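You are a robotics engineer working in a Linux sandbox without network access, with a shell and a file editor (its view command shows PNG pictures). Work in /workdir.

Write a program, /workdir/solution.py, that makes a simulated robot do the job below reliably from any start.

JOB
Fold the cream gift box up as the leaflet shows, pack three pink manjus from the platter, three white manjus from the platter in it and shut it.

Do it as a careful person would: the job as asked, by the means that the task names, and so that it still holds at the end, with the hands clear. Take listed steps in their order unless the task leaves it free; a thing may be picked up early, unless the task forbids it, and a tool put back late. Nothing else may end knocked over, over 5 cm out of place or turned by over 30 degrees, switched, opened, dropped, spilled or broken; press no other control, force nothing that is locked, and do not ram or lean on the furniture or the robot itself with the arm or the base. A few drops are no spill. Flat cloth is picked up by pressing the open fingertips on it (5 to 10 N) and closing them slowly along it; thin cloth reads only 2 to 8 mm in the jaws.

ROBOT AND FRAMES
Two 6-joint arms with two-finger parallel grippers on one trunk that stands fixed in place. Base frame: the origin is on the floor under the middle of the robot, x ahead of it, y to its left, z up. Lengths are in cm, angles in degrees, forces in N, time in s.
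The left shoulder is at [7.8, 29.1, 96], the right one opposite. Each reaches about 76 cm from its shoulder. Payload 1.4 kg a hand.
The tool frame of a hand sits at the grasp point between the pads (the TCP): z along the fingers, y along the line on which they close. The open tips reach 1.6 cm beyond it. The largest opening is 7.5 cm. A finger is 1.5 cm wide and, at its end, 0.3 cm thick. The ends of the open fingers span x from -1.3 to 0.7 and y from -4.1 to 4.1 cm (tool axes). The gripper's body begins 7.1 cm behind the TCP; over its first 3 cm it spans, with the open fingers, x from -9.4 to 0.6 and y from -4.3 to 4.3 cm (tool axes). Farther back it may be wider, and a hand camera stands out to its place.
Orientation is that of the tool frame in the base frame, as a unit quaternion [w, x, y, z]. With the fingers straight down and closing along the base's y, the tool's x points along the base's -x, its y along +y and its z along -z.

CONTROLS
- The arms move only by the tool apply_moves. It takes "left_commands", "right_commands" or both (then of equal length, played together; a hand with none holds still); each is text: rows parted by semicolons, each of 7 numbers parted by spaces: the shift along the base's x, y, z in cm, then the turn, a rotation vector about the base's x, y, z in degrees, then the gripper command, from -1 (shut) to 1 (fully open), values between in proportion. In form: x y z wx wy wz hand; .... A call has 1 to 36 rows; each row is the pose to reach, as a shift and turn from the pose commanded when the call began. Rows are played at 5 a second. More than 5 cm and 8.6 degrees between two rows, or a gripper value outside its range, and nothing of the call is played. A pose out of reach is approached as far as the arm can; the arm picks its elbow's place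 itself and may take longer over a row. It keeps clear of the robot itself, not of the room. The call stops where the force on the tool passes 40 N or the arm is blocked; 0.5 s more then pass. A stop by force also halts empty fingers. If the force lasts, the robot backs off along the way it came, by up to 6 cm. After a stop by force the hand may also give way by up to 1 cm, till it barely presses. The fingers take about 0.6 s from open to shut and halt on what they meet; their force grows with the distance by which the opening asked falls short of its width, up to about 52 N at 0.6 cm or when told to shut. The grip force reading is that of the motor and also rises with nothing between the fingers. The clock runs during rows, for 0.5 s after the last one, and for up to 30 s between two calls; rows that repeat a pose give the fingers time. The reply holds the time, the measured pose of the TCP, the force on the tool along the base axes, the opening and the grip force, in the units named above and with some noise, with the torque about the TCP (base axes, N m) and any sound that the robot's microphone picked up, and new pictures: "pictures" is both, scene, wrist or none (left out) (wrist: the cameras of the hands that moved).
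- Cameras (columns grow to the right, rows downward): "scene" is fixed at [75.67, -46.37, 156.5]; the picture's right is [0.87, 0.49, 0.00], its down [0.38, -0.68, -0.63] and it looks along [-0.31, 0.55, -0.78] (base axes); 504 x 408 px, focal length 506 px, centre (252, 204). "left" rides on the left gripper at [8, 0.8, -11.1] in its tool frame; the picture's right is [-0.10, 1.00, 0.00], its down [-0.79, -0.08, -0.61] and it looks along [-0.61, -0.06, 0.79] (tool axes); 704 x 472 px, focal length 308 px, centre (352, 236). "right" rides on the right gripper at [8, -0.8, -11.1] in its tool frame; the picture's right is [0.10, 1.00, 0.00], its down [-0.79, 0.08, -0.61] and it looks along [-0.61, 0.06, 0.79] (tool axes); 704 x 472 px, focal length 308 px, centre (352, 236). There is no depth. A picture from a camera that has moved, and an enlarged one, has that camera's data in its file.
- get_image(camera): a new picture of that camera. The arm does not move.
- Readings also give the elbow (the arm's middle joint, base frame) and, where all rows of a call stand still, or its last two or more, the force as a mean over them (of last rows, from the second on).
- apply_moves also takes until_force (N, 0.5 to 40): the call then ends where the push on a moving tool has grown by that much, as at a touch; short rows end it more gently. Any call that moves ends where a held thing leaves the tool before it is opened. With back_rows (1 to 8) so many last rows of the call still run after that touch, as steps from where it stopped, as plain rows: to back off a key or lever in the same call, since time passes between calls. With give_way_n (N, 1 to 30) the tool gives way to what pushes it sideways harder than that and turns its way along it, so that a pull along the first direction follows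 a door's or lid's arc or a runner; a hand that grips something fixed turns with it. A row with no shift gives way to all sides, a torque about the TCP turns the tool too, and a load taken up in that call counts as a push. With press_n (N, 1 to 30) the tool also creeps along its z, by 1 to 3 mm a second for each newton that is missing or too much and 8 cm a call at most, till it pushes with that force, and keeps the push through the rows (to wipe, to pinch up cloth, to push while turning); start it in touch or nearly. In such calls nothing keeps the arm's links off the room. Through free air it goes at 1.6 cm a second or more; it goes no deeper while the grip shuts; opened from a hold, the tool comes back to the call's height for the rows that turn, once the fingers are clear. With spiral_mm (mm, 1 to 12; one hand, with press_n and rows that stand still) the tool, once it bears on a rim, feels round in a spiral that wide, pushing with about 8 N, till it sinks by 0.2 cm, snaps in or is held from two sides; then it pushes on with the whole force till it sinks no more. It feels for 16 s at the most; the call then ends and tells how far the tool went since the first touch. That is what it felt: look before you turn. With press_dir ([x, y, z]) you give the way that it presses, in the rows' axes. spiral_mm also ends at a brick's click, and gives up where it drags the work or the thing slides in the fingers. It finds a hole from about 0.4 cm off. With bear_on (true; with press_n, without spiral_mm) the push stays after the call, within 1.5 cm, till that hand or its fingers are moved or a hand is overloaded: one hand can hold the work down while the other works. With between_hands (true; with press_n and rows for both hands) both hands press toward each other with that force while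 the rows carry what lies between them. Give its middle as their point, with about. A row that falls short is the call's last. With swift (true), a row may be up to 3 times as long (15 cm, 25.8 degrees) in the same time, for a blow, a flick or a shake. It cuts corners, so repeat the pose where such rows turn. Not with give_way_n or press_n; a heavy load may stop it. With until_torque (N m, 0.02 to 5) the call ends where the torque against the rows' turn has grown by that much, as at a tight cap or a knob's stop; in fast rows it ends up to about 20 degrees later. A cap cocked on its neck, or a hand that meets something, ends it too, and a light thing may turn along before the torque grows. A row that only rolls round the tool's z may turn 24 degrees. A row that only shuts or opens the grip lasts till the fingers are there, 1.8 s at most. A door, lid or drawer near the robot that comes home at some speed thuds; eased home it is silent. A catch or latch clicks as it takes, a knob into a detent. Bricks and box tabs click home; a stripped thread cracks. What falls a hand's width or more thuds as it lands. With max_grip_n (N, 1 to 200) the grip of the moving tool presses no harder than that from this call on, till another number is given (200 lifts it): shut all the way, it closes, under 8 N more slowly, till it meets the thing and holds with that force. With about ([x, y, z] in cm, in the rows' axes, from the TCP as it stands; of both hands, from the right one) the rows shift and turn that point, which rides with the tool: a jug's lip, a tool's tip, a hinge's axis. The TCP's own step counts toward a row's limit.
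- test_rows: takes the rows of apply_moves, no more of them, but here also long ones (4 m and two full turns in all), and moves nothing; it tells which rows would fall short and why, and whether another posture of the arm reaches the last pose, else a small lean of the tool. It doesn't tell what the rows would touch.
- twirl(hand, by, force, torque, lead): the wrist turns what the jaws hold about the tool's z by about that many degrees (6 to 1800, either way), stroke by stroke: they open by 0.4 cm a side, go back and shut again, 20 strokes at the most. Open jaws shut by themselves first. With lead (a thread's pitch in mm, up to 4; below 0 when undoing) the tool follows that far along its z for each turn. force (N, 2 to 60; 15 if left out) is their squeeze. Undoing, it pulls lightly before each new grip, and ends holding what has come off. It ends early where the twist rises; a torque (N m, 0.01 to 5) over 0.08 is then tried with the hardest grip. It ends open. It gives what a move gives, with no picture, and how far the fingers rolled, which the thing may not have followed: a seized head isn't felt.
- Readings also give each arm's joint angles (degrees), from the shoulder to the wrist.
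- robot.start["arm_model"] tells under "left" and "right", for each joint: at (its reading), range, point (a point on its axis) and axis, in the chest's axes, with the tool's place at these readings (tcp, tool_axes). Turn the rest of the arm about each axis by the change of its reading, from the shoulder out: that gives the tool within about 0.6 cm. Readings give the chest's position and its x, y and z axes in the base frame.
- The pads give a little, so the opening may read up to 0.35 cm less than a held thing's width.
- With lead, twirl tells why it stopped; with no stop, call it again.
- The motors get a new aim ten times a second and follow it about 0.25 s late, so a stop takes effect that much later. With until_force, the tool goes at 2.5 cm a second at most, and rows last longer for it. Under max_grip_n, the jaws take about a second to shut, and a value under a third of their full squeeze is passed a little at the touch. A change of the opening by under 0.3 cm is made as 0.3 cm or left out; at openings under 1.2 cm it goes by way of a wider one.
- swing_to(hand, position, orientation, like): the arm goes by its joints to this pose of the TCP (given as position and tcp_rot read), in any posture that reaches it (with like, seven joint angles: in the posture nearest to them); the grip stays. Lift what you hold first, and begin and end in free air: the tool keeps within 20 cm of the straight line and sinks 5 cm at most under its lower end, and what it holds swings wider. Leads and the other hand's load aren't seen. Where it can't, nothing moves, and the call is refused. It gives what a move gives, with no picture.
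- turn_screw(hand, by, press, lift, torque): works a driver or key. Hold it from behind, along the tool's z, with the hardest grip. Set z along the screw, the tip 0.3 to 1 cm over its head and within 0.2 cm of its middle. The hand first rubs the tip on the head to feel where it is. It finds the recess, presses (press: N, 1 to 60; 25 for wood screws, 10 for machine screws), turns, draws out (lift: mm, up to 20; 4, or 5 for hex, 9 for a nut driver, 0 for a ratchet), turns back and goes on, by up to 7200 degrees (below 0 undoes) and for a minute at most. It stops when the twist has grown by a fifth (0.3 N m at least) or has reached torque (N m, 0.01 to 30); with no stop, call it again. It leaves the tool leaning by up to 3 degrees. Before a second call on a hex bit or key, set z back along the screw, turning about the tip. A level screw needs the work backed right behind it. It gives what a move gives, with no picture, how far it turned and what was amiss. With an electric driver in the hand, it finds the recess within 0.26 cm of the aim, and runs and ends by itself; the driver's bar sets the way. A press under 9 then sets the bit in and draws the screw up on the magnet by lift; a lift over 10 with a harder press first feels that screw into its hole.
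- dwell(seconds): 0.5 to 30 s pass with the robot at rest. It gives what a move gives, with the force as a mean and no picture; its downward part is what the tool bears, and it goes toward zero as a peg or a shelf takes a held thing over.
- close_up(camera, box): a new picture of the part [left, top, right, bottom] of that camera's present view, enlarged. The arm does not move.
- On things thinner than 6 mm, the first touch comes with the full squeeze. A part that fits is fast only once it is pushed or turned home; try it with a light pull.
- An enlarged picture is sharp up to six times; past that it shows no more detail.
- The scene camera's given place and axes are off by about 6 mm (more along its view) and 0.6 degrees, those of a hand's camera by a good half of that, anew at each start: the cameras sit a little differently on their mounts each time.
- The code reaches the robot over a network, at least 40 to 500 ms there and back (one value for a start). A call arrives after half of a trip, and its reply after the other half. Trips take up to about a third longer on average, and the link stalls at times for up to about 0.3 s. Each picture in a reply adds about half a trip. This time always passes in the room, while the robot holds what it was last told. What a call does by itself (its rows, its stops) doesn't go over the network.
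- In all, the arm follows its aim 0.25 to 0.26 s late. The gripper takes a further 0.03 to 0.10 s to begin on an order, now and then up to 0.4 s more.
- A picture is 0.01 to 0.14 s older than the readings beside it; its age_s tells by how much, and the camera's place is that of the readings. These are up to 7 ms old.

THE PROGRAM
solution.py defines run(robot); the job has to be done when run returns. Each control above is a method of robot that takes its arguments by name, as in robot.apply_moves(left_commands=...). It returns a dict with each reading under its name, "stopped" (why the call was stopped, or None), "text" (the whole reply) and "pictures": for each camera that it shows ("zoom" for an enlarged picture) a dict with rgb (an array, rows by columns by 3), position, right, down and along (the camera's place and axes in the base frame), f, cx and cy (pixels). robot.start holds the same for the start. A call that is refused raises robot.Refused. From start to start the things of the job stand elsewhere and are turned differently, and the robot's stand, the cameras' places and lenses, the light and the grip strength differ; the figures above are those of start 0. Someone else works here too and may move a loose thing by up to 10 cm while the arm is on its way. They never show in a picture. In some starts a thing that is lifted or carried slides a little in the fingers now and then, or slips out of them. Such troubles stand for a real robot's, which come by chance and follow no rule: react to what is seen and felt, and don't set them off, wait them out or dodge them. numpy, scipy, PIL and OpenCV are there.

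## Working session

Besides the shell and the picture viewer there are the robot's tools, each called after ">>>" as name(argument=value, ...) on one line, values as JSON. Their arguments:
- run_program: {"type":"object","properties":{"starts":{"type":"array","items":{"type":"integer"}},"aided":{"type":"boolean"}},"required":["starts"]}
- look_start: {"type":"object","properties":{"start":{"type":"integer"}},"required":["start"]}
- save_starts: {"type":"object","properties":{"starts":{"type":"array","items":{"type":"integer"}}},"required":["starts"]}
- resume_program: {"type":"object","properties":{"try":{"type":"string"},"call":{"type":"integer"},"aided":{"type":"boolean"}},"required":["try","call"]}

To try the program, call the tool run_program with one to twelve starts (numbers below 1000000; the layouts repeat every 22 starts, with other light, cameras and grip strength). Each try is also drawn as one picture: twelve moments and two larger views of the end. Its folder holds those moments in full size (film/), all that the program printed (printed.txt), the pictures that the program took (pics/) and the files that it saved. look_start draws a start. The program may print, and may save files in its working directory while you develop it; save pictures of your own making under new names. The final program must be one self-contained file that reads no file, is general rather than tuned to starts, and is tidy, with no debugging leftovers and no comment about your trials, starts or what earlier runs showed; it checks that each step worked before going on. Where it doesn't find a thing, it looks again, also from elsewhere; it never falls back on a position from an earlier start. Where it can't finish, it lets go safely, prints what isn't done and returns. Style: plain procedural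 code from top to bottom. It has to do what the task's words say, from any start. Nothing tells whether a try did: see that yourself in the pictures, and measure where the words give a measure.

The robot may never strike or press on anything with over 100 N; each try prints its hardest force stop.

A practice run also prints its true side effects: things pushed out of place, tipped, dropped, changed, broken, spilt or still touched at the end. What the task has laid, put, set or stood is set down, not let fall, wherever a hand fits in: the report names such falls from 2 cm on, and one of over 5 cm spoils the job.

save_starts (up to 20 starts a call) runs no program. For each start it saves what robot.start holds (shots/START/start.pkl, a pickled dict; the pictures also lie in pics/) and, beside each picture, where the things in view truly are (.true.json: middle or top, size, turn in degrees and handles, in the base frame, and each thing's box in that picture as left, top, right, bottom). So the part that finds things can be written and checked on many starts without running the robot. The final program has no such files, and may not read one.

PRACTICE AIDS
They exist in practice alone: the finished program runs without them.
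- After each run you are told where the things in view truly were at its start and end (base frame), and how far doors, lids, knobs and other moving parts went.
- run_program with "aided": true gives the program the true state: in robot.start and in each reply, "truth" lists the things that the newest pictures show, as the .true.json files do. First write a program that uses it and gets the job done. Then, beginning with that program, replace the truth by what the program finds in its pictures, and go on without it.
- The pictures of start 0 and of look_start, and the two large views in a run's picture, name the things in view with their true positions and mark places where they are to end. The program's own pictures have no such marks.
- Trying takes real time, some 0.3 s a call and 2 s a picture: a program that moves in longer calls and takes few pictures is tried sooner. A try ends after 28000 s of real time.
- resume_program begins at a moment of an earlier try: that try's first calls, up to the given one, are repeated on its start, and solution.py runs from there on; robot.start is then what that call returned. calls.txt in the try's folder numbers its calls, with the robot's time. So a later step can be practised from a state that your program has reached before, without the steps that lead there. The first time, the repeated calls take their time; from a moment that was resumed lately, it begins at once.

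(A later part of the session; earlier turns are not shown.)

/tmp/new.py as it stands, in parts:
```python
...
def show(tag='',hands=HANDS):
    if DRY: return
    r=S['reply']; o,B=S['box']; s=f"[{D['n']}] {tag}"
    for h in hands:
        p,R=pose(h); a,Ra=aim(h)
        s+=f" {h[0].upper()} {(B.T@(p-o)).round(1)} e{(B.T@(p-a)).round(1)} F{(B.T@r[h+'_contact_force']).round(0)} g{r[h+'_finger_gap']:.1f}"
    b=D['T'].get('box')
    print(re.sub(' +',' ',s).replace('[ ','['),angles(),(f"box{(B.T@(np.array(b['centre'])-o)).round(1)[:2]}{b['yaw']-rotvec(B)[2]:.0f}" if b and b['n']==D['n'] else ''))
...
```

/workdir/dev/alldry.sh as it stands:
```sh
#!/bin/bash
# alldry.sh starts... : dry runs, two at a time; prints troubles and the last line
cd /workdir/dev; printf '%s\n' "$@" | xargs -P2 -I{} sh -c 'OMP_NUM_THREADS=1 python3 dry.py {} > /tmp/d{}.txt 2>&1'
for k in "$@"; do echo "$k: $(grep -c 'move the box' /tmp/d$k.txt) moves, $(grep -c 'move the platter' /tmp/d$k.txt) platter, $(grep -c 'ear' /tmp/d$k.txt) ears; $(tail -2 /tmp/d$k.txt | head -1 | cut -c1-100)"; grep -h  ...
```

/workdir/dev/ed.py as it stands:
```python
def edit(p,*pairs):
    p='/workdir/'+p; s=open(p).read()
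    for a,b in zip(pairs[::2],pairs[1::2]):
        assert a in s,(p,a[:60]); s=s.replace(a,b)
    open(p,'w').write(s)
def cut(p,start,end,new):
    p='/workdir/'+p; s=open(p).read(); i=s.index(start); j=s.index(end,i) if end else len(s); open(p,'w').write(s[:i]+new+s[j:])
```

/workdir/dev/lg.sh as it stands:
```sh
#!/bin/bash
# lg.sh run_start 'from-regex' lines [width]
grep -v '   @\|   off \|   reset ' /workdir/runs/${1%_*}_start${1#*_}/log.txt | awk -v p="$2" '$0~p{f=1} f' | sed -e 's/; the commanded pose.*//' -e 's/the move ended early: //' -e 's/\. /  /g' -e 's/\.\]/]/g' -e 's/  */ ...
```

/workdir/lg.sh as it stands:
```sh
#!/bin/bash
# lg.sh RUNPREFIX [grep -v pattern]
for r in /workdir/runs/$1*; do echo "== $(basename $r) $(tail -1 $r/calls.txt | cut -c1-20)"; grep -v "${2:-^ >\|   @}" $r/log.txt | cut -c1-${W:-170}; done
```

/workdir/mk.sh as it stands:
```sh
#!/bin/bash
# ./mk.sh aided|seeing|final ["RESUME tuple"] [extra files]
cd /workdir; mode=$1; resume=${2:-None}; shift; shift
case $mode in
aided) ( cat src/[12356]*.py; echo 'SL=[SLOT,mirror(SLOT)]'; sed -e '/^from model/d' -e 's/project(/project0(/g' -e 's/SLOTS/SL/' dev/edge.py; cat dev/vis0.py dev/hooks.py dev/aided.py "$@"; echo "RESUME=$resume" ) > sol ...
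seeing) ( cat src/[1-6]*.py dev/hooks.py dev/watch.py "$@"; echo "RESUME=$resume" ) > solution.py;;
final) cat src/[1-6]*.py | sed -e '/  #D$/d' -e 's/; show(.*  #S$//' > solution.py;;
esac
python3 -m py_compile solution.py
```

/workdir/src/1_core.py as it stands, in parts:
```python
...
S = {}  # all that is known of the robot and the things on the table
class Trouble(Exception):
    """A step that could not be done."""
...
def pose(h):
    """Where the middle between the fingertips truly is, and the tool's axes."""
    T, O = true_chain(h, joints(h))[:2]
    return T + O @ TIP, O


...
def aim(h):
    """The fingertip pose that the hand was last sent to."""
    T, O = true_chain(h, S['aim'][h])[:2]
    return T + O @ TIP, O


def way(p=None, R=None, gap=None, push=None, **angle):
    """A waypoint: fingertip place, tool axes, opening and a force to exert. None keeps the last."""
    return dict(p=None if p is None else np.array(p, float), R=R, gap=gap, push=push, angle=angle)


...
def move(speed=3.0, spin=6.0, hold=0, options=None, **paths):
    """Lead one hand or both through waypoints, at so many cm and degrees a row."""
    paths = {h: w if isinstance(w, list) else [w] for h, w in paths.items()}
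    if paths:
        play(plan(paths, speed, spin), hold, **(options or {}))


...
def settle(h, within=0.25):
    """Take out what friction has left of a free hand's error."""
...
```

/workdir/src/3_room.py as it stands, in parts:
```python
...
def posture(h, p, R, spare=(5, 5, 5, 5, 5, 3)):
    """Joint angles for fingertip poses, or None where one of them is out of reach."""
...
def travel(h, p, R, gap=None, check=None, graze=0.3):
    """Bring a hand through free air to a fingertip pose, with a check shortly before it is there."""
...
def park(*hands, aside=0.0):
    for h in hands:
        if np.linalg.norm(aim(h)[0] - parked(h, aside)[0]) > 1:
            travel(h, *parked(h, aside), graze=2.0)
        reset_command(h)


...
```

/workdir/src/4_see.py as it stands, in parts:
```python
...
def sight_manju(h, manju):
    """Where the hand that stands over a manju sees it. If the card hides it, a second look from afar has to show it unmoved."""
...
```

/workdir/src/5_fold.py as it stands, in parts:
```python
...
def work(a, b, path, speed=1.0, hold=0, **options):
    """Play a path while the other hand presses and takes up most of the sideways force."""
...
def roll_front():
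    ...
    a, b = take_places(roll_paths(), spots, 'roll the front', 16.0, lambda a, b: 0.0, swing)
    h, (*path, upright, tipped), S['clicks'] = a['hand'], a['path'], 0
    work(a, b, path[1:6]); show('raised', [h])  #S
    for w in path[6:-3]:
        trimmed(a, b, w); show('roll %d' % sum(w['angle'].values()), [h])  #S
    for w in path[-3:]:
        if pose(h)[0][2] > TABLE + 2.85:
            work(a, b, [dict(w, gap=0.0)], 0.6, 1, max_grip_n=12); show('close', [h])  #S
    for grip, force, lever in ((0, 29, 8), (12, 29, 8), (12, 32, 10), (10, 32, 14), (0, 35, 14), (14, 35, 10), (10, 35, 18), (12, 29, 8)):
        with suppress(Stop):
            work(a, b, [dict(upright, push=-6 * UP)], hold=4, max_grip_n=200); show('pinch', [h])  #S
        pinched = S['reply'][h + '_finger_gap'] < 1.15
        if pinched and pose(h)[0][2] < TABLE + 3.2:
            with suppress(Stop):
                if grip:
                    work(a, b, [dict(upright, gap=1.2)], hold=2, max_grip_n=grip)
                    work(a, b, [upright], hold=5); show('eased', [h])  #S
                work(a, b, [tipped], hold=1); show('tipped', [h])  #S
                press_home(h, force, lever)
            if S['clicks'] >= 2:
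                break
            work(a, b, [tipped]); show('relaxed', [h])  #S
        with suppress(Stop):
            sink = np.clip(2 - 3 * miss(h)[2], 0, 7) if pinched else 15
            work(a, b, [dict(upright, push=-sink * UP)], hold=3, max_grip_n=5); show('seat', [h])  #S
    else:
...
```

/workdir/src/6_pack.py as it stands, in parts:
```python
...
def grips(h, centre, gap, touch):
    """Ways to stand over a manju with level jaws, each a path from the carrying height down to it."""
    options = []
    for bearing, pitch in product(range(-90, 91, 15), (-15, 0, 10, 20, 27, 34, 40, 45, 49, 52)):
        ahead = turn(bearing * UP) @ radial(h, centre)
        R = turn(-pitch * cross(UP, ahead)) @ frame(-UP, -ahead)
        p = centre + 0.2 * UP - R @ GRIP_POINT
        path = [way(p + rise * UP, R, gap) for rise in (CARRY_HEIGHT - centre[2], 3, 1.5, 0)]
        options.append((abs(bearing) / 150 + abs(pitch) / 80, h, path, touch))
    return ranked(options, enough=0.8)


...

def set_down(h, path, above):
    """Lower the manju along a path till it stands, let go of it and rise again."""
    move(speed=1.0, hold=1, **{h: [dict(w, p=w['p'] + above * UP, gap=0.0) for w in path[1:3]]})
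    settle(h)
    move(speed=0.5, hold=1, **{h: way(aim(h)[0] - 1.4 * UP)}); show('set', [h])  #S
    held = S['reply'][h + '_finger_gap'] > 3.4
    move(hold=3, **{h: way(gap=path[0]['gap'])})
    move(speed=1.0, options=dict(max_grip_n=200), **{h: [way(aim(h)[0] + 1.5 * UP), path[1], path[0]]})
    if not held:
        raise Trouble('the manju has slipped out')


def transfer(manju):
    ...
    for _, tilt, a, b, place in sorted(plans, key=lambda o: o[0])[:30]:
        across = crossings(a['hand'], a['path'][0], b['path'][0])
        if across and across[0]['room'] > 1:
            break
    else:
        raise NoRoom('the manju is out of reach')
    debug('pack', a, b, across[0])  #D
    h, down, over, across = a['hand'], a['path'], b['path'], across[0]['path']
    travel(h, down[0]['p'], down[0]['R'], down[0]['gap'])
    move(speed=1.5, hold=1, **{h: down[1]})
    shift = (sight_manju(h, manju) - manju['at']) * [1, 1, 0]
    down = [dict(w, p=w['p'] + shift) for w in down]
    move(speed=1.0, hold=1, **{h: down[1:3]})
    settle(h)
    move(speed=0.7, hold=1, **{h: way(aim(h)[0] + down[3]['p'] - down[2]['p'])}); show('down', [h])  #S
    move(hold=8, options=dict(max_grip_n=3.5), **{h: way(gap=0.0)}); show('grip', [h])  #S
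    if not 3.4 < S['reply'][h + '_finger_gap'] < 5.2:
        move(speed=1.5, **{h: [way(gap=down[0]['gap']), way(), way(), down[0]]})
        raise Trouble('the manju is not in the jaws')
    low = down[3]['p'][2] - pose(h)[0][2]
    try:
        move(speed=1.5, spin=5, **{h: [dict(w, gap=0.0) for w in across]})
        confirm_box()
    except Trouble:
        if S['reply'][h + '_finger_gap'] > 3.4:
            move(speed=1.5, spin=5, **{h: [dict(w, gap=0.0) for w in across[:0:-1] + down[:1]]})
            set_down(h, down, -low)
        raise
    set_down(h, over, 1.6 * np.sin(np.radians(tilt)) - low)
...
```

```bash
cd /workdir; dev/lg.sh 097_57 '> shut the lid' 40 220; echo; dev/lg.sh 097_44 '> shut the lid' 14 220; grep -h 'Trying to shut' runs/09*/log.txt | cut -c1-100
```

```text
 > shut the lid l c1.1 rbe2.0 p[2 28 10] z[0.5 -0.2] r c0.9 robot0.7 p[1 -10 7] z[-0.2 0.7] ap0.3
[485] seat R [1.6 -7.6 4 ] e[0.1 -0.3 -0.7] F[1 -2 10] g1.9 box[1.5 0.5]-2
[501] lid L [1.7 5.6 6.4] e[0.2 0.5 -0.1] F[-1 2 1] g7.4 bw=90 l=54 box[1.5 0.5]-2
[503] free L [1.6 5.1 6.3] e[0.1 0.3 0.1] F[3 5 1] g7.4 l=59 box[1.4 0 ]-2
 = [504] look u19.4 v31.7 -47 q0.64 e[-0.1 -0.2] -0 rbe87/90 l59
[505] lower L [1.4 5 6.1] e[-0 0.1 -0.1] F[2 3 0] g7.4 box[ 1.3 -0 ]-0
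 = [506] look u19.4 v30.8 -47 q0.63 e[-0 -0.2] -0 l60 llw39
[507] lower L [1.4 5 6.1] e[-0 0.1 -0.1] F[1 4 0] g7.4 l=60 box[1.2 0.1]-0
 = [508] look u19.4 v30.1 -47 q0.64 e[-0.1 -0.2] 0 rbe93/90 l61
[510] tuck L [1.3 5.6 6.4] e[-0 -0.1 0.2] F[0 3 2] g7.4 R [1.9 -5.4 8 ] e[0.3 -0.4 -0.7] F[1 -5 1] g0.0 l=58 lf=107 box[1.3 0.7]0
[511] in L [1.3 5.2 6 ] e[-0.1 -0.1 0.5] F[1 6 5] g7.4 R [1.6 -6.1 5.3] e[-0 -0.4 -0.8] F[1 -1 0] g0.0 l=69 lf=106 box[1.3 0.6]0
[516] press L [0.7 4.9 4.8] e[-0.7 -0.1 0.1] F[2 3 13] g7.4 l=86 box[1.3 0.4]0
 = [521] look u19.3 v29.6 -47 q0.68 e[-0.1 -0.2] -0 bw50 l56/52 lf4/48
 = [523] look u19.3 v29.6 -47 q0.69 e[-0.1 -0.2] -0 bw50 l56/52 lf4/48
 > move the box l c1.7 manjus0.6 p[10 -5 7] z[-0 0.3] 
[529] moved L [10.6 -1.4 3 ] e[-0.3 -0.1 -0.4] F[-3 -1 -1] g0.2 bw=51 rbe=89 box[1.4 3 ]2
 = [532] look u19.6 v31.8 -45 q0.64 e[-0 -0.1] -0 l56/52 lf38/48
 = [534] look u19.6 v31.8 -45 q0.65 e[-0.1 -0.1] -0 l57/52 lf38/48
 > shut the lid l c0.5 rbe1.4 p[2 13 10] z[0.1 -0.5] r c1.1 robot0.5 p[1 -10 7] z[-0.2 0.7] ap-0.1
 = [537] confirm u19.6 v31.8 -45 q0.63 e[-0 -0.1] -0 lf38/48
[539] seat R [1.7 -7.4 3.9] e[0.2 -0.1 -0.7] F[0 0 9] g1.9 box[1.3 0.8]-0
 # 546 stopped in row 3 (right hand): the held thing left the tool
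Trying to shut the lid: what was held has left the fingers
 = [557] look u19.4 v32.1 -45 q0.71 e[-0.1 -0.1] -0 bw50 l55/52 lf45/48
 > shut the lid l c0.9 rbe1.4 p[2 13 10] z[0.1 -0.5] r c1.2 robot0.6 p[1 -10 7] z[-0.2 0.7] ap0.0
[562] seat R [1.6 -7.8 4.3] e[0.1 -0.5 -0.3] F[1 -5 14] g1.9 fw=90 rlw=96 box[1.3 0.9]-0
[571] lid L [1.3 5.2 6 ] e[-0.2 0.1 -0.5] F[1 3 -1] g7.4 bw=87 l=66 lf=50 box[1.3 0.9]-0
[573] free L [1.2 4.9 5.7] e[-0.3 0 -0.4] F[1 2 -0] g7.4 fw=90 bw=89 l=70 rbe=90 box[1.3 0.9]-0
 = [574] look u19.4 v32.2 -44 q0.61 e[ 0 -0.1] -1 rbe78/90 lbe87 l70 llw43 lf51
[576] tuck L [1.3 5.2 5.7] e[-0.3 0.5 -0.5] F[2 7 -1] g7.5 R [1.4 -5.6 8.2] e[-0.1 -0.6 -0.5] F[1 -9 4] g0.0 bw=86 l=77 lf=84 box[1.6 1.3]1
[577] in L [1.3 4.8 4.9] e[-0.3 0.4 -0.6] F[2 6 2] g7.4 R [1.7 -5.8 5.7] e[0.2 -0.1 -0.4] F[-1 -4 1] g0.0 bw=87 l=85 lf=92 box[1.7 1.3]2
[582] press L [1.1 4.8 4.2] e[-0.5 0.7 -0.5] F[2 3 12] g7.4 bw=90 llw=92 l=92 lf=88 box[1.7 1.3]2
 = [587] look u19.8 v32.6 -42 q0.72 e[-0.1 -0.1] -1 rbe78 lbe86/90 bw88 l96 llw46/92 lf106
The box is folded, packed and shut.

 > shut the lid l c0.8 leaflet2.2 p[0 28 10] z[0.6 -0.4] r c0.9 robot0.4 p[0 -10 7] z[-0.2 0.6] ap0.6
[467] seat R [0.1 -7.6 4.4] e[0.1 -0.2 -0.3] F[3 -5 15] g1.8 box[0.6 0.4]-0
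[483] lid L [0.1 5.4 6.4] e[0.1 0.3 -0.1] F[0 4 0] g7.4 bw=90 l=58 box[0.6 0.4]-0
[485] free L [0.1 5.1 6.1] e[0.1 0.3 -0.1] F[1 2 -0] g7.4 l=64 box[0.6 0.3]-0
 = [486] look u18.9 v32.3 -45 q0.64 e[-0 -0.2] -0 wt80/87 iw100/92 l63 rlw94 llw90
[488] tuck L [0.2 4.8 6 ] e[-0 0.1 -0.2] F[0 3 0] g7.4 R [0.4 -5.3 8.2] e[0.2 -0.3 -0.5] F[1 -5 2] g0.0 bw=88 l=69 lf=115 box[0.8 0.1]-0
[489] in L [0.1 4.3 5.3] e[-0 -0 -0.2] F[2 5 4] g7.4 R [0.2 -6.1 5.4] e[0 -0.4 -0.7] F[0 -2 1] g0.0 bw=90 l=78 lf=110 box[0.8 0.1]-0
[494] press L [-0.9 4 4.3] e[-1.1 -0 -0.5] F[2 3 12] g7.4 l=92 lf=88 rbe=92 box[ 0.7 -0 ]-0
 = [499] look u18.8 v32.1 -44 q0.73 e[-0.1 -0.1] -1 rbe93 bw88 l94 rlw74 llw36/91 lf88
The box is folded, packed and shut.
Trying to shut the lid: what was held has left the fingers
```

```bash
cd /workdir; cat > /tmp/e.py <<'EOF'
from ed import *
edit('src/5_fold.py','''((0, 29, 8), (12, 29, 8), (12, 32, 10), (10, 32, 14), (0, 35, 14), (14, 35, 10), (10, 35, 18), (12, 29, 8))''',
'''((12, 29, 8), (12, 29, 8), (12, 32, 10), (10, 32, 14), (16, 35, 14), (10, 35, 10), (12, 35, 18))''',
'''                if grip:
                    work(a, b, [dict(upright, gap=1.2)], hold=2, max_grip_n=grip)
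                    work(a, b, [upright], hold=5); show('eased', [h])  #S
''','''                work(a, b, [dict(upright, gap=1.2)], hold=2, max_grip_n=grip)
                work(a, b, [upright], hold=5); show('eased', [h])  #S
''')
edit('src/6_pack.py','''        options.append((abs(bearing) / 150 + abs(pitch) / 80, h, path, touch))
''','''        q = posture(h, path[0]['p'], R)
        if q is not None:
            straight_elbow = max(0, 41 - q[2]) / 8
            options.append((abs(bearing) / 150 + abs(pitch) / 80 + straight_elbow, h, path, touch))
''')
cut('src/6_pack.py','''    travel(h, down[0]['p'], down[0]['R'], down[0]['gap'])
''','''    low = down[3]['p'][2] - pose(h)[0][2]
''','''    down = take_hold(h, manju, down)
''')
edit('src/6_pack.py','''def set_down(h, path, above):''','''def take_hold(h, manju, down):
    """Go down a path to where the hand sees the manju, and close on it gently. Returns the path as it was taken."""
    travel(h, down[0]['p'], down[0]['R'], down[0]['gap'])
    move(speed=1.5, hold=1, **{h: down[1]})
    try:
        shift = (sight_manju(h, manju) - manju['at']) * [1, 1, 0]
        path = [dict(w, p=w['p'] + shift) for w in down]
        move(speed=1.0, hold=1, **{h: path[1:3]})
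        settle(h)
        move(speed=0.7, hold=1, **{h: way(aim(h)[0] + path[3]['p'] - path[2]['p'])}); show('down', [h])  #S
        move(hold=8, options=dict(max_grip_n=3.5), **{h: way(gap=0.0)}); show('grip', [h])  #S
        if not 3.4 < S['reply'][h + '_finger_gap'] < 5.2:
            raise Trouble('the manju is not in the jaws')
    except Trouble:
        move(speed=1.5, **{h: [way(gap=down[0]['gap']), way(), way(), down[0]]})
        park(h)
        raise
    return path


def set_down(h, path, above):''')
EOF
cd dev; PYTHONPATH=. python3 /tmp/e.py; cd ..; sed -n '/^def transfer/,/^def rim/p' src/6_pack.py | tail -26; ./mk.sh seeing; dev/alldry.sh 10 18
```

```text
    finally:
        S['manjus'].append(manju)
    for _, tilt, a, b, place in sorted(plans, key=lambda o: o[0])[:30]:
        across = crossings(a['hand'], a['path'][0], b['path'][0])
        if across and across[0]['room'] > 1:
            break
    else:
        raise NoRoom('the manju is out of reach')
    debug('pack', a, b, across[0])  #D
    h, down, over, across = a['hand'], a['path'], b['path'], across[0]['path']
    down = take_hold(h, manju, down)
    low = down[3]['p'][2] - pose(h)[0][2]
    try:
        move(speed=1.5, spin=5, **{h: [dict(w, gap=0.0) for w in across]})
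        confirm_box()
    except Trouble:
        if S['reply'][h + '_finger_gap'] > 3.4:
            move(speed=1.5, spin=5, **{h: [dict(w, gap=0.0) for w in across[:0:-1] + down[:1]]})
            set_down(h, down, -low)
        raise
    set_down(h, over, 1.6 * np.sin(np.radians(tilt)) - low)
    manju.update(at=place, packed=True)
    park(h)


def rim_pushes(p, inward, step, cost):
10: 4 moves, 0 platter, 5 ears; The box is folded, packed and shut.
18: 7 moves, 1 platter, 5 ears; The box is folded, packed and shut.
 > fold the tuck flap l c0.0 lf7.0 p[-3. 29. 3.] z[0. -0.1] r c1.6 rbe0.4 p[-0. 17. 0.] z[-0.1 0.6] ap-0.1
```

```bash
cd /workdir; sed -n '1,400p' src/4_see.py
```

```text
# ---------------------------------------------------------------- pictures

def project(view, points):
    d = (points - view['eye']) @ view['axes']
    return view['f'] * d[..., :2] / np.maximum(d[..., 2:], 1) + view['centre']


def given(picture):
    """The camera's axes and place as the robot tells them."""
    axes = np.c_[picture['right'], picture['down'], picture['along']]
    return Rotation.from_matrix(axes).as_matrix(), np.array(picture['position'], float)


def view_of(picture, axes, eye):
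    """A picture with its camera, the tones of its red and blue, and a mask of what the robot leaves free."""
    rgb = picture['rgb']
    tone = cv2.GaussianBlur(np.log(rgb[..., ::2] + np.float32(20)), (0, 0), 0.8)
    return dict(rgb=rgb, tone=tone, free=np.ones(rgb.shape[:2], np.uint8), axes=axes, eye=eye,
                size=np.array(rgb.shape[1::-1]), f=picture['f'], centre=np.array([picture['cx'], picture['cy']]) - 0.5)


def scale_at(view, point):
    """Pixels to a cm."""
    return view['f'] / np.maximum((point - view['eye']) @ view['axes'][:, 2], 1)


def scene_view(points=None, margin=3.0):
    """A new view of the scene camera, enlarged round the points if there are any."""
    if points is None:
        picture = call('get_image', camera='scene')['pictures']['scene']
    else:
        size, pixels = S['scene']['size'], project(S['scene'], points)
        low, high = np.clip([pixels.min(0), pixels.max(0)], 0, size)
        half = size * np.clip(np.max(((high - low) / 2 + margin * scale_at(S['scene'], points[0])) / size), 0.14, 0.5)
        middle = np.clip((low + high) / 2, half, size - half)
        picture = call('close_up', camera='scene', box=[int(v) for v in (*(middle - half), *(middle + half))])['pictures']['zoom']
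    return masked(view_of(picture, S['scene']['axes'], S['scene']['eye']))


def masked(view):
    """Leave out of a view what the crossbar and the arms may hide."""
    free = np.ones_like(view['free'])
    corners = project(view, BAR[0] + (BAR[1] + 0.7) * list(product((-1, 1), repeat=3)))
    cv2.fillConvexPoly(free, cv2.convexHull(corners.astype(np.int32)), 0)
    for h in HANDS:
        shoulder, elbow = true_chain(h, joints(h))[2][1:3]
        centres = np.r_[balls(h, joints(h), S['reply'][h + '_finger_gap']), np.linspace(shoulder, elbow, 6)]
        for centre, radius in zip(centres, np.r_[RADII, [4.5] * 6]):
            if (centre - view['eye']) @ view['axes'][:, 2] > 10:
                x, y = project(view, centre)
                cv2.circle(free, (int(x), int(y)), int((1.1 * radius + 0.7) * scale_at(view, centre)), 0, -1)
    return dict(view, free=free)


def sample(view, layer, points):
    """A layer of the view at the pixels that show the points; zero outside the picture."""
    pixels = project(view, points).astype(np.float32)
    return cv2.remap(view[layer], pixels.reshape(-1, pixels.shape[-2], 2), None, cv2.INTER_NEAREST).astype(float)


def hand_view(h):
    """A new view of a hand's camera, without its dark fingers."""
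    picture = call('get_image', camera=h)['pictures'][h]
    view = view_of(picture, *camera_pose(h, joints(h)))
    dark = cv2.morphologyEx((view['rgb'].max(2) < 95).astype(np.uint8), cv2.MORPH_OPEN, np.ones((9, 9)))
    return dict(view, free=1 - cv2.dilate(dark, np.ones((7, 7))), picture=picture, joints=joints(h))


# ---------------------------------------------------------------- matching outlines

def edge_maps(view, reach):
    """For eight directions: how much more of an edge runs within reach of each pixel than round about."""
    gx, gy = (cv2.Sobel(view['tone'], -1, *order) / 8 for order in ((1, 0), (0, 1)))
    disc = cv2.getStructuringElement(cv2.MORPH_ELLIPSE, (2 * int(0.7 * reach) + 1,) * 2)
    maps = []
    for c, s in turn(np.outer(np.arange(8) * 22.5, UP))[:, :2, 0].tolist():
        clear = np.maximum(((c * gx + s * gy) ** 2 - 4 * (c * gy - s * gx) ** 2).sum(-1), 0)
        clear = cv2.GaussianBlur(clear / (clear + 0.03 ** 2) * view['free'], (0, 0), 0.8)
        near = cv2.GaussianBlur(cv2.dilate(clear, disc), (0, 0), 0.5 * reach)
        maps.append((near - 0.15 - 0.7 * cv2.blur(near, (int(20 + 6 * reach),) * 2)) * view['free'])
    return np.pad(maps, ((0, 0), (1, 1), (1, 1)))


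def support(view, maps, points, steps, shifts=np.zeros((1, 3))):
    """The length of an outline, in cm, that the picture bears out less what it denies, for each shift of it."""
    run = project(view, points + steps) - project(view, points)
    direction = np.round(np.arctan2(run[:, 0], -run[:, 1]) * 8 / np.pi).astype(int) % 8
    pixels = np.clip(project(view, points + shifts[:, None]) + 1.5, 0, np.array(maps.shape[:0:-1]) - 1).astype(int)
    return maps[direction, pixels[..., 1], pixels[..., 0]] @ (np.hypot(*run.T) / scale_at(view, points))


def grid(span, step):
    marks = step * np.arange(-round(span / step), round(span / step) + 1)
    return np.array([(x, y, 0) for x in marks for y in marks])


def locate(view, outline, place, span, swing, step):
    """The place and axes, within span and swing of those given, at which an outline fits the picture best."""
    maps, shifts, found = edge_maps(view, max(1.5, step * scale_at(view, place[0]))), grid(span, step), []
    for yaw in 4 * step * np.arange(-round(swing / 4 / step), round(swing / 4 / step) + 1):
        axes = turn(yaw * UP) @ place[1]
        scores = support(view, maps, *outline((place[0], axes)), shifts)
        found.append((scores.max(), (place[0] + shifts[scores.argmax()], axes)))
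    return max(found, key=lambda o: o[0])[1]


def refine(view, drawn, spread, ranges):
    """Fit unknowns to the nearest edges; returns them, and the share of the outline in sight that fits.

    drawn(x) gives pixels on the outline, pixels a step further along it, whether the picture has to darken
    to the right of it, and whether it is in sight."""
    x = np.zeros(len(spread))
    for reach in ranges:
        pixels, ahead, darkens, shown = drawn(x)
        shown = shown & np.all((pixels > 2) & (pixels < view['size'] - 3), 1)
        shown[shown] = view['free'][tuple(pixels[shown].astype(int).T[::-1])]
        if shown.sum() < 8:
            return x, 0.0
        pixels, run = pixels[shown], (ahead - pixels)[shown]
        normal, offsets = unit(run[:, ::-1] * [-1, 1] + 1e-9), np.arange(-reach - 1, reach + 1.1, 0.5)
        line = (pixels[:, None] + offsets[:, None] * normal[:, None]).astype(np.float32)
        tone = cv2.remap(view['tone'], line, None, cv2.INTER_LINEAR, borderMode=cv2.BORDER_REPLICATE)
        fall = tone[:, :-2] - tone[:, 2:]
        slope = np.where(darkens[shown, None], fall @ [0.4, 1.0], np.hypot(fall[..., 0], fall[..., 1]))
        slope = slope * cv2.remap(view['free'], line, None, cv2.INTER_NEAREST)[:, 1:-1]
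        before, here, after = slope[:, :-2], slope[:, 1:-1], slope[:, 2:]
        peaks = here * (here > before) * (here >= after) * (here > 0.025)
        rank = peaks / (peaks + 0.1) * np.exp(-0.5 * (offsets[2:-2] / reach) ** 2)
        pick = np.arange(len(pixels)), rank.argmax(1)
        error = offsets[2:-2][pick[1]] + 0.25 * (after - before)[pick] / np.maximum(2 * here - before - after, 1e-6)[pick]
        error = np.where(rank[pick] > 0, error, 99)
        J = np.stack([dot(drawn(x + 0.02 * d)[0][shown] - pixels, normal) / 0.02 for d in np.diag(spread)], 1)
        noise, change = max(0.5, reach / 4), np.zeros(len(x))
        for _ in range(6):
            weight = rank[pick] / (1 + ((error - J @ change) / noise) ** 2) / (3 * noise) ** 2
            change = np.linalg.solve(J.T @ (weight[:, None] * J) + np.eye(len(x)), J.T @ (weight * error) - x / spread)
        x = x + change * spread
    return x, np.mean(np.abs(error - J @ change) < 1.2)


def shifted(place, x):
    return place[0] + [x[0], x[1], 0], turn(x[2] * UP) @ place[1]


def along_outline(corners, step=0.6):
    """Points spread along a polygon's sides, and the steps between them, anticlockwise."""
    corners = np.array(corners, float)
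    if cv2.contourArea(corners.astype(np.float32), oriented=True) < 0:
        corners = corners[::-1]
    for a, b in zip(corners, np.roll(corners, -1, 0)):
        count = int(round(np.linalg.norm(b - a) / step))
        for i in range(count):
            yield np.r_[a + (b - a) * (i + 0.5) / count, 0], np.r_[(b - a) / count, 0]


# ---------------------------------------------------------------- seeing the box

@lru_cache(maxsize=None)
def card():
    """The blank as a raster of panel numbers, and points on the outline of both faces of each panel."""
    y, x = np.mgrid[-20:33:0.05, -17:17:0.05]
    sheet, rows = np.full(x.shape, 255, np.uint8), []
    for i, (*_, corners) in enumerate(PANELS.values()):
        cv2.fillPoly(sheet, [np.round((np.array(corners) + [17, 20]) * 20).astype(np.int32)], i)
    outlines = [(i, 1, v[3]) for i, v in enumerate(PANELS.values())] + [(0, -1, SLOT), (0, -1, mirror(SLOT))]
    for (i, sense, corners), face in product(outlines, (1, -1)):
        for point, step in along_outline(corners):
            outward = sense * unit(cross(step, UP))
            beyond = panel_at(sheet, point + 0.08 * outward)
            crease = max(i, beyond) if beyond != 255 and sense > 0 else 0
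            rows.append((i, face, point + 0.15 * (1 + face) * UP, face * sense * step, outward, crease))
    return (sheet, *map(np.array, zip(*rows)))


def panel_at(sheet, points):
    cells = np.clip((points[..., :2] + [17.025, 20.025]) * 20, 0, np.array(sheet.shape[::-1]) - 1).astype(int)
    return sheet[cells[..., 1], cells[..., 0]]


def box_edges(view, box, angles, without=()):
    """Points and steps on the card's edges; which of them border on a dark cut face, and which are in sight."""
    sheet, owner, face, flat, steps, outward, crease = card()
    R, t = map(np.array, zip(*panel_poses(angles).values()))
    eye = apply(R.swapaxes(1, 2), (view['eye'] - box[0]) @ box[1] - t)
    points, sight = apply(R[owner], flat) + t[owner], unit(eye[owner] - flat)
    there = np.array([name not in without for name in PANELS])
    bent = np.array([abs(angles.get(name, 0)) > 35 and name not in without for name in PANELS])
    facing, cut = sight[:, 2] * face > 0, (0.3 * dot(sight, outward) * scale_at(view, box[0]) > 1.0) & (crease == 0)
    shown = there[owner] & np.where(crease > 0, facing & (face < 0) & bent[crease], facing | cut)
    for i in np.flatnonzero(there & ((t[:, 2] != 0) | (R[:, 2, 2] < 1))):
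        local = (points[shown] - t[i]) @ R[i]
        f = (0.15 - local[:, 2:]) / (eye[i, 2] - local[:, 2:] + 1e-9)
        hit = panel_at(sheet, local + f * (eye[i] - local)) == i
        shown[shown] = ~(hit & (f[:, 0] > 0.003) & (f[:, 0] < 1) & (owner[shown] != i))
    lying = (points[:, 2] < 0.5) & (crease == 0) & (owner > 0)
    return box[0] + points @ box[1].T, apply((box[1] @ R)[owner], steps), cut | lying, shown


def box_outline(view, box, angles, without=()):
    """The edges in sight, each counted once."""
    points, steps, _, shown = box_edges(view, box, angles, without)
    return points[shown], steps[shown]


def draw(view, points, steps, darkens, shown):
    return project(view, points), project(view, points + steps), darkens, shown


def family(names):
    """The panels named and all that hang on them."""
    found = set(names)
    for name, (parent, *_) in PANELS.items():
        if parent in found:
            found.add(name)
    return found


def bent(angles, name, value):
    """The angles with one crease changed; the two creases of the wall top count as one."""
    return {**angles, **(strip_at(angles.get('fw', 0), value) if name == 'wt' else {name: value})}


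def find_creases(view, maps, box, angles, names, trust):
    """Try the whole swing of each crease named, from the base outward, keeping the likeliest few."""
    best, names = [(0.0, angles)], [name for name in PANELS if name in names and name != 'iw']
    for i, name in enumerate(names):
        step, last = (1.5 if name in ('fw', 'bw', 'l') else 3), (186 if name == 'wt' else 150 if name[-1] == 'e' else 120)
        values, found = np.arange(-15 if name[-1] == 'e' else -3, last, step), []
        expected = angles.get(name, 0) + (name == 'wt') * angles.get('iw', 0)
        doubts = trust * np.interp(np.abs(values - expected), [3, 12, 40, 180], [0, 0.5, 1, 1.3])
        for doubt, so_far in best:
            trials = [bent(so_far, name, value) for value in values]
            scores = np.array([support(view, maps, *box_outline(view, box, trial, family(names[i + 1:])))[0] for trial in trials])
            scores = np.r_[-999, scores - doubts - doubt, -999]
            peaks = np.flatnonzero((scores[1:-1] > scores[:-2]) & (scores[1:-1] >= scores[2:]))
            found += [(scores[k + 1], doubt + doubts[k], trials[k]) for k in peaks]
        best = [o[1:] for o in sorted(found, key=lambda o: -o[0])[:3]]
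    return best[0][1]


def fit_box(view, box, angles, loose):
    """The box's place and the angles of the loose creases, fitted closely, and how well they fit."""
    def state(x):
        return shifted(box, x), {**angles, **{name: angles.get(name, 0) + v for name, v in zip(loose, x[3:])}}

    spread = np.r_[0.5, 0.5, 2, [4.0] * len(loose)]
    x, fit = refine(view, lambda x: draw(view, *box_edges(view, *state(x))), spread, (5, 3, 2, 2))
    return (*state(x), fit)


def read_box(view, box, creases):
    """What a view shows of the box, when the given creases have been worked on."""
    angles, moved = S['angle'], family(creases)
    box = locate(view, lambda place: box_outline(view, place, angles, moved), box, 2.5, 7, 0.25)
    maps = edge_maps(view, 0.2 * scale_at(view, box[0]))
    angles = find_creases(view, maps, box, angles, creases, 1.0)
    loose = [name for name in PANELS if name in creases or abs(angles.get(name, 0)) > 3 and name not in S['fixed']]
    for name in loose:
        angles = find_creases(view, maps, box, angles, [name], 1.0 if name in creases else 4.0)
    best = fit_box(view, box, angles, loose)
    for name, other in product(creases, (S['angle'], {})):
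        rival = {**best[1], **{k: other.get(k, 0) for k in ([name, 'iw'] if name == 'wt' else [name])}}
        if name != 'iw' and max(abs(rival[k] - best[1].get(k, 0)) for k in rival) > 15:
            best = max(best, fit_box(view, box, rival, loose), key=lambda o: o[2] + 0.02 * (o is best))
    return best


def corners_of(box, angles=None):
    """All corners of the card, were the box at the given place."""
    poses = panel_poses(S['angle'] if angles is None else angles)
    corners = np.concatenate([np.c_[PANELS[k][3], np.zeros(len(PANELS[k][3]))] @ R.T + t for k, (R, t) in poses.items()])
    return box[0] + corners @ box[1].T


def glance(box, creases):
    """Read the box from a view that has room for it also with the given creases flat."""
    view = scene_view(np.r_[corners_of(box), corners_of(box, {**S['angle'], **dict.fromkeys(creases, 0)})])
    seen('look', view, creases, read_box(view, box, creases), box)  #D
    return read_box(view, box, creases)


def look(*creases):
    """Find the box and the angles of its creases anew: where it should be, else round about; and then the food."""
    found = []
    for attempt, enough in enumerate((0.7, 0.6, 0.55, 0.45)):
        if attempt > 1:
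            park(*HANDS, aside=attempt - 2.0)
        box = S['box']
        if attempt:
            view = scene_view()
            box = locate(view, lambda place: [v[::2] for v in box_outline(view, place, S['angle'], family(creases))],
                         box, 8 + 6 * attempt, 60, 0.7)
        found.append(glance(box, creases))
        box, angles, fit = max(found, key=lambda o: o[2])
        if fit > enough:
            place_box(box)
            S['angle'] = angles
            look_at_food()
            checkpoint()  #D
            return
    raise Trouble('the box is not to be seen')


def place_box(box):
    """Note the box's new place; what is packed goes with it."""
    for manju in S['manjus']:
        if in_box(manju['at']):
            manju['at'] = box[0] + box[1] @ S['box'][1].T @ (manju['at'] - S['box'][0])
    S['box'] = box


def confirm_box():
    """Make sure, shortly before touching it, that the box is still where it was seen."""
    view = scene_view(corners_of(S['box']))
    outline = box_outline(view, S['box'], S['angle'])
    box, _, fit = fit_box(view, S['box'], S['angle'], [])
    seen('confirm', view, (), (box, S['angle'], fit), S['box'])  #D
    if sample(view, 'free', outline[0]).sum() > 60 and (fit < 0.45 or np.abs(corners_of(box) - corners_of(S['box'])).max() > 0.7):
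        raise Trouble('the box has been moved')


def sight_lid(expected):
    """The angle of the lid while a hand holds it half shut; the box's place is noted too."""
    S['angle'].update(bw=90, l=expected)
    view = scene_view(corners_of(S['box']))
    box, angles, fit = read_box(view, S['box'], ('l',))
    seen('look', view, ('l',), (box, angles, fit), S['box'])  #D
    if fit < 0.5:
        return expected
    place_box(box)
    return angles['l']


# ---------------------------------------------------------------- seeing the platter and the manjus
PLATTER = np.array([6.9, 10.9, 0.4])
MANJU = np.array([(1.9, -1.4), (2.1, -1.1), (2.24, -0.75), (2.3, -0.35), (2.28, 0), (2.17, 0.35), (1.95, 0.7),
                  (1.6, 1.0), (1.15, 1.23), (0.6, 1.37), (0, 1.4)])


def in_box(point):
    x, y, z = (point - S['box'][0]) @ S['box'][1]
    return abs(x) < 10 and abs(y) < 7.5 and z < 5


def pinkness(rgb):
    return (rgb[..., 0] + rgb[..., 2] - 2 * rgb[..., 1]) / (rgb.sum(-1) + 30)


def platter_edges(view, place, grown=(0, 0)):
    """The platter's outline: its foot on the camera's side and its top on the others."""
    points, steps = map(np.array, zip(*along_outline(PLATTER[:2] * [(1, 1), (-1, 1), (-1, -1), (1, -1)])))
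    points, steps = points * (1 + np.r_[grown, 0] / PLATTER) @ place[1].T, steps @ place[1].T
    far = dot(cross(steps, UP), view['eye'] - place[0] - points) < 0
    return place[0] + points + np.outer(far, 2 * PLATTER[2] * UP), -steps


def find_platter(view, place, span, swing, settled=False):
    """Find the platter round a place. Where its edge may be mistaken, a settled place yields only to a clear shift."""
    known, place = place[0], locate(view, lambda place: platter_edges(view, place), place, span, swing, 0.5)
    every = np.ones(len(platter_edges(view, place)[0]), bool)
    x, fit = refine(view, lambda x: draw(view, *platter_edges(view, shifted(place, x), x[3:]), every, every),
                    np.array([0.5, 0.5, 2, 0.3, 0.3]), (8, 5, 3, 2))
    centre, axes = shifted(place, x)
    if fit > 0.5 and (not settled or np.linalg.norm(centre - known) > 2):
        S['things']['platter'] = centre + PLATTER[2] * UP, axes, PLATTER + np.r_[x[3:], 0]
    return fit > 0.5


def manju_edges(view, centre):
    """The outline of a manju as the camera sees it."""
    axes = frame(centre - view['eye'], view['axes'][:, 0])
    around = turn(np.outer(np.arange(0, 360, 9), UP))[..., 0] @ axes.T
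    level = np.hypot(around[:, 0], around[:, 1]) + 1e-6
    radius, height = MANJU[np.argmax(np.c_[level, around[:, 2]] @ MANJU.T, 1)].T
    return centre + around * [1, 1, 0] * (radius / level)[:, None] + np.outer(height, UP), 0.35 * cross(around, axes[:, 2])


def resting(view, point):
    """Where on the line of sight through a point a manju's middle is when it lies on what is there."""
    def at(height):
        return point + (view['eye'] - point) * (TABLE + height + 1.4 - point[2]) / (view['eye'] - point)[2]

    centre, axes, half = S['things']['platter']
    if np.all(np.abs((at(0.8) - centre) @ axes)[:2] < half[:2] + 0.5):
        return at(0.8)
    return at(0.3 if panel_at(card()[0], (at(0.3) - S['box'][0]) @ S['box'][1]) != 255 else 0)


def find_manjus(view, centre, span, shaded=False):
    """The manjus that a view shows round a point, the clearest first. In a hand's shadow the outline alone counts."""
    maps, found = edge_maps(view, max(1.5, 0.2 * scale_at(view, centre))), []
    tile = min(span, 4)
    shifts = grid(tile, 0.2)
    middles = centre + grid(2 * tile * np.ceil((span - tile) / tile / 2), 2 * tile)
    scores = np.concatenate([support(view, maps, *manju_edges(view, middle), shifts) for middle in middles])
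    places = (middles[:, None] + shifts).reshape(-1, 3)
    while scores.max() > 4.0:
        place, score = places[scores.argmax()], scores.max()
```

```bash
cd /workdir; sed -n '400,640p' src/4_see.py
```

```text
        place, score = places[scores.argmax()], scores.max()
        scores = scores * (np.linalg.norm(places - place, axis=1) > 3)
        top = sample(view, 'rgb', place + 0.3 * UP + grid(0.9, 0.3))[0]
        colour, upper = np.median(top, 0), manju_edges(view, place)[0][:, 2] > place[2] - 0.9
        pink = pinkness(colour) > 0.035
        if shaded or colour[2] > (0.55 if pink else 0.7) * colour[0] > 55 and top[:, 1].std() < 0.15 * colour[1]:
            x, fit = refine(view, lambda x: draw(view, *manju_edges(view, place + [*x, 0]), upper & False, upper),
                            np.array([0.5, 0.5]), (5, 3, 2))
            found.append(dict(colour='pink' if pink else 'white', at=resting(view, place + [*x, 0])))
            found[-1].update(score=score, rgb=colour, fit=fit)  #D
    return found


def match_manjus(found):
    """Give each manju that isn't packed the nearest one seen of its colour."""
    taken = [m['at'] for m in S['manjus'] if m['packed'] or m['seen']]
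    pairs = [(np.linalg.norm(m['at'] - f['at']), m, f) for m in S['manjus'] for f in found if m['colour'] == f['colour']]
    for _, manju, sighting in sorted(pairs, key=lambda o: o[0]):
        if not (manju['packed'] or manju['seen']) and all(np.linalg.norm(sighting['at'] - p) > 3.5 for p in taken):
            manju.update(at=sighting['at'], seen=True)
            taken.append(manju['at'])
    return all(m['packed'] or m['seen'] for m in S['manjus'])


def look_at_food():
    """Find the platter and the manjus that aren't packed: first on it, then in the box, then round about."""
    for manju in S['manjus']:
        manju['seen'] = False
    for span in (1, 13):
        centre, axes, _ = S['things']['platter']
        view = scene_view(centre + grid(10 + span, 10 + span), 0)
        if find_platter(view, (centre - PLATTER[2] * UP, axes), span + 1, 3 * span, beside_platter(S['box']) < 4):
            break
    centre = S['things']['platter'][0] + 1.8 * UP
    found = find_manjus(view, centre, 12)
    seen_food(view, found)  #D
    if not match_manjus(found):
        around = sorted(centre + grid(20, 20), key=lambda p: np.linalg.norm(p - S['box'][0]))
        for centre in [W(0, 0, 1.7)] + [p for p in around if (p @ BEARING)[1] < S['back'] - 10]:
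            view = scene_view(centre + grid(11, 11), 0)
            found = find_manjus(view, centre, 12)
            seen_food(view, found)  #D
            if match_manjus(found):
                break


def sight_manju(h, manju):
    """Where the hand that stands over a manju sees it. If the card hides it, a second look from afar has to show it unmoved."""
    view = hand_view(h)
    view['free'][:] = 1
    found = find_manjus(view, manju['at'], 2.0, shaded=True)
    seen_food(view, found, h)  #D
    if found and found[0]['colour'] == manju['colour'] and np.linalg.norm(found[0]['at'] - manju['at']) < 1.3:
        return found[0]['at']
    if np.linalg.norm(manju.get('missed', 0) - manju['at']) < 0.6:
        return manju['at']
    manju['missed'] = manju['at']
    raise Trouble('the hand does not see the manju at its place')


# ---------------------------------------------------------------- finding the things and calibrating
FINGERTIPS = np.array([[0.58, -3.96, 1.58], [0.58, 3.96, 1.58]])
STANCES = [(10, 0, 0, 0), (30, 20, 45, -4), (45, 0, 0, 3), (30, -20, -45, 0), (20, 10, -10, 5),
           (38, -10, 20, -3), (15, -15, 30, 2), (25, 15, -30, -2)]


def fit_camera(view, box, doubt=1.0, tries=1):
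    """The view with its camera so placed that it shows the flat blank at the given place; and how well it fits."""
    def moved(x):
        return dict(view, axes=turn((first + x)[:3]) @ view['axes'], eye=view['eye'] + (first + x)[3:])

    edges, spread, found = box_edges(view, box, {}), np.repeat([doubt, doubt ** 0.5], 3), []
    ranges = [reach for reach in (45, 30, 30, 20, 20, 12, 12, 8, 5, 3, 2, 2) if reach < 12 * doubt]
    for attempt in range(tries):
        first = S['dice'].normal(size=6) * spread * 0.7 * (attempt > 0)
        x, fit = refine(view, lambda x: draw(moved(x), *edges), spread, ranges)
        found.append((moved(x), fit))
        if fit > 0.9:
            break
    return max(found, key=lambda o: o[1])


def over_blank(h, pitch, side, roll, shift):
    """A free pose from which the hand's camera looks at the blank."""
    options = []
    for back, across in product(range(-12, 29, 4), (-6, 0, 6)):
        target = W(shift + across, -2, 0) - back * radial(h, W(0, 0, 0))
        R = tool(h, target, pitch, side, roll)
        sight, camera = R @ [-0.35, 0, 0.93], R @ [8, 0, -12.7]
        p = target + sight * (10 + camera[2]) / sight[2] - camera
        options.append((np.hypot(back, across) / 10, h, [way(p, R, 7.5)], ()))
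    return [o['path'][0] for o in ranked(options, enough=3.0) if o['room'] > 2][:1]


def note_mount(h, picture):
    """Add to what is known of where the camera is meant to sit on the hand."""
    axes, eye = given(picture)
    T, O = chain(h, np.array(S['reply'][h + '_joint angles'])[JOINTS])[:2]
    S['mounts'][h].append(np.r_[rotvec(O.T @ axes), (eye - T) @ O])
    mean = np.mean(S['mounts'][h], 0)
    S['mount'][h] = turn(mean[:3]), mean[3:]


def views_of_blank(h):
    """Pictures of the flat blank from several postures, each with its camera's true place in the box frame."""
    views, (o, B) = [], S['box']
    for stance in STANCES:
        for w in over_blank(h, *stance) if len(views) < 5 else ():
            travel(h, w['p'], w['R'], 7.5)
            move(hold=1, **{h: way()})
            view = hand_view(h)
            note_mount(h, view.pop('picture'))
            view, fit = fit_camera(view, S['box'], 4.0, tries=12)
            D.setdefault('cal', []).append(dict(view, tone=0, box=(o, B), fit=fit))  #D
            if fit > 0.86:
                views.append(dict(view, axes=B.T @ view['axes'], eye=(view['eye'] - o) @ B))
    park(h)
    return views


def fingertip_pixel(red, guess):
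    x0, y0 = int(guess[0]) - 25, int(guess[1]) - 25
    patch = cv2.GaussianBlur(red.astype(np.float32), (0, 0), 0.7)[y0:y0 + 60, x0:x0 + 50]
    low, high = np.percentile(patch[45:], 15), np.median(patch[:8])
    dark = np.clip((high - patch) / (high - low), 0, 1)
    labels = cv2.connectedComponents(cv2.morphologyEx((dark > 0.5).astype(np.uint8), cv2.MORPH_OPEN, np.ones((3, 3))))[1]
    ys, xs = np.nonzero(labels == np.bincount(labels[-1], labels[-1] > 0).argmax())
    top = ys.min()
    column = xs[ys <= top + 2].mean()
    profile = map_coordinates(dark, [np.arange(top - 3, top + 3), np.full(6, column)], order=1)
    return np.array([x0 + column, y0 + top + 2.5 - np.clip(profile / max(profile[-1], 0.1), 0, 1).sum()])


def calibrate(views):
    """Fit both arms' errors and the blank's place to the hands' views; returns the place and the typical misfit."""
    def tips(h, cal):
        R, t = S['mount'][h]
        return project(dict(views[h][0], axes=turn(cal[21:24]) @ R, eye=t + cal[24:27]), FINGERTIPS)

    def unknowns(x):
        return shifted(S['box'], x[:3]), dict(zip(HANDS, CAL_MEAN + x[3:].reshape(2, -1) * CAL_SPREAD))

    def errors(x):
        (o, B), cal = unknowns(x)
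        found = [x]
        for h in HANDS:
            found.append((tips(h, cal[h]) - fingers[h]).ravel() / 0.5)
            for view in views[h]:
                axes, eye = camera_pose(h, view['joints'], cal[h])
                found.append(rotvec(axes @ (B @ view['axes']).T) / 0.15)
                found.append((eye + 22 * axes[:, 2] - o - B @ (view['eye'] + 22 * view['axes'][:, 2])) / 0.05)
        return np.concatenate(found)

    reds = {h: np.max([view['rgb'][..., 0] for view in views[h]], 0) for h in HANDS}
    fingers = {h: np.array([fingertip_pixel(reds[h], guess) for guess in tips(h, CAL_MEAN)]) for h in HANDS}
    fit = least_squares(errors, np.zeros(3 + 2 * len(CAL_MEAN)), loss='soft_l1', f_scale=2.5, max_nfev=20)
    box, S['cal'] = unknowns(fit.x)
    return box, np.sqrt(np.mean(fit.fun[len(fit.x):] ** 2))


def find_blank(aside):
    """The flat blank's place by the scene camera, and an enlarged view of it."""
    park(*HANDS, aside=aside)
    view = scene_view()
    box = locate(view, lambda place: [v[::3] for v in box_outline(view, place, {})],
                 (np.array([42.0, 10.0, TABLE]), BEARING), 28, 90, 0.7)
    view = scene_view(corners_of(box))
    box = read_box(view, box, ())[0]
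    if fit_camera(view, box)[1] < 0.6:
        raise Trouble('the blank is not to be seen')
    return box, view


def find_food():
    """Find the platter, beginning at what is pink, and the manjus on it."""
    view, points = scene_view(), np.array([50, 0, TABLE + 2.5]) + grid(45, 0.7)
    rgb = sample(view, 'rgb', points)[0]
    pink = points[(pinkness(rgb) > 0.06) & (rgb[:, 2] > 0.95 * rgb[:, 1]) & (rgb[:, 0] > 120)]
    if not len(pink) or not find_platter(view, (np.median(pink, 0) - 2.5 * UP, BEARING), 12, 90):
        raise Trouble('the platter is not to be seen')
    centre = S['things']['platter'][0] + 1.8 * UP
    view = scene_view(centre + grid(11, 11), 0)
    found = find_manjus(view, centre, 12)
    seen_food(view, found)  #D
    S['manjus'] = []
    for colour in ('pink', 'white'):
        S['manjus'] += [dict(m, seen=True, packed=False) for m in found if m['colour'] == colour][:3]
    if len(S['manjus']) < 6:
        raise Trouble('the manjus are not all to be seen')


def find_bounds():
    """Note how far the box may go: back to the leaflet that leans behind the blank, and forward to the table's edge."""
    u, v, _ = (corners_of(S['box']) @ BEARING).T
    S['back'] = v.max()
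    axes = BEARING @ turn([-15, 0, 0])
    S['things']['leaflet'] = BEARING @ [u.mean(), v.max() + 1.5, TABLE] + 20 * axes[:, 1], axes, np.array([40, 20, 32.0])
    view, ahead = scene_view(), v.min() - np.arange(1, 20, 0.5)
    strips = np.array([[(x, y, TABLE) for x in u.mean() + np.arange(40)] for y in ahead]) @ BEARING.T
    change = np.abs(sample(view, 'tone', strips[2:]) - sample(view, 'tone', strips[:-2])).max(-1)
    edge = np.flatnonzero(np.median(change, 1) > 0.15)
    S['front'] = ahead[edge[0] + 1] if len(edge) else v.min()


def survey():
    """Find the things, and measure the errors of the arms and the cameras on the flat blank."""
    pictures = S['robot'].start['pictures']
    camera = view_of(pictures['scene'], *given(pictures['scene']))
    S['mounts'] = {h: [] for h in HANDS}
    for h in HANDS:
        note_mount(h, pictures[h])
    for attempt in range(4):
        S['scene'] = {key: camera[key] for key in ('axes', 'eye', 'size', 'f', 'centre')}
        try:
            S['box'] = find_blank(attempt % 2)[0]
            find_food()
            find_bounds()
            views = {h: views_of_blank(h) for h in HANDS}
            (o, B), view = find_blank(attempt % 2)
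            if np.abs(corners_of((o, B)) - corners_of(S['box'])).max() > 0.8 or min(map(len, views.values())) < 4:
                raise Trouble('the hands have too few good views of the blank')
            S['box'], misfit = calibrate(views)
            spin = S['box'][1] @ B.T
            view = dict(view, axes=spin @ view['axes'], eye=S['box'][0] + spin @ (view['eye'] - o))
            view, fit = fit_camera(view, S['box'])
            print('   calibrated', round(misfit, 2), round(fit, 2), np.round([v['fit'] for v in D['cal']], 2)); dump('cal', D.pop('cal'))  #D
            if misfit < 2 and fit > 0.6:
                S['scene'].update(axes=view['axes'], eye=view['eye'])
                find_food()
                find_bounds()
                look()  #D
                return
        except Trouble as trouble:
            print('Looking round: %s' % trouble)
            withdraw()
    raise Trouble('the things could not be found and measured')
```

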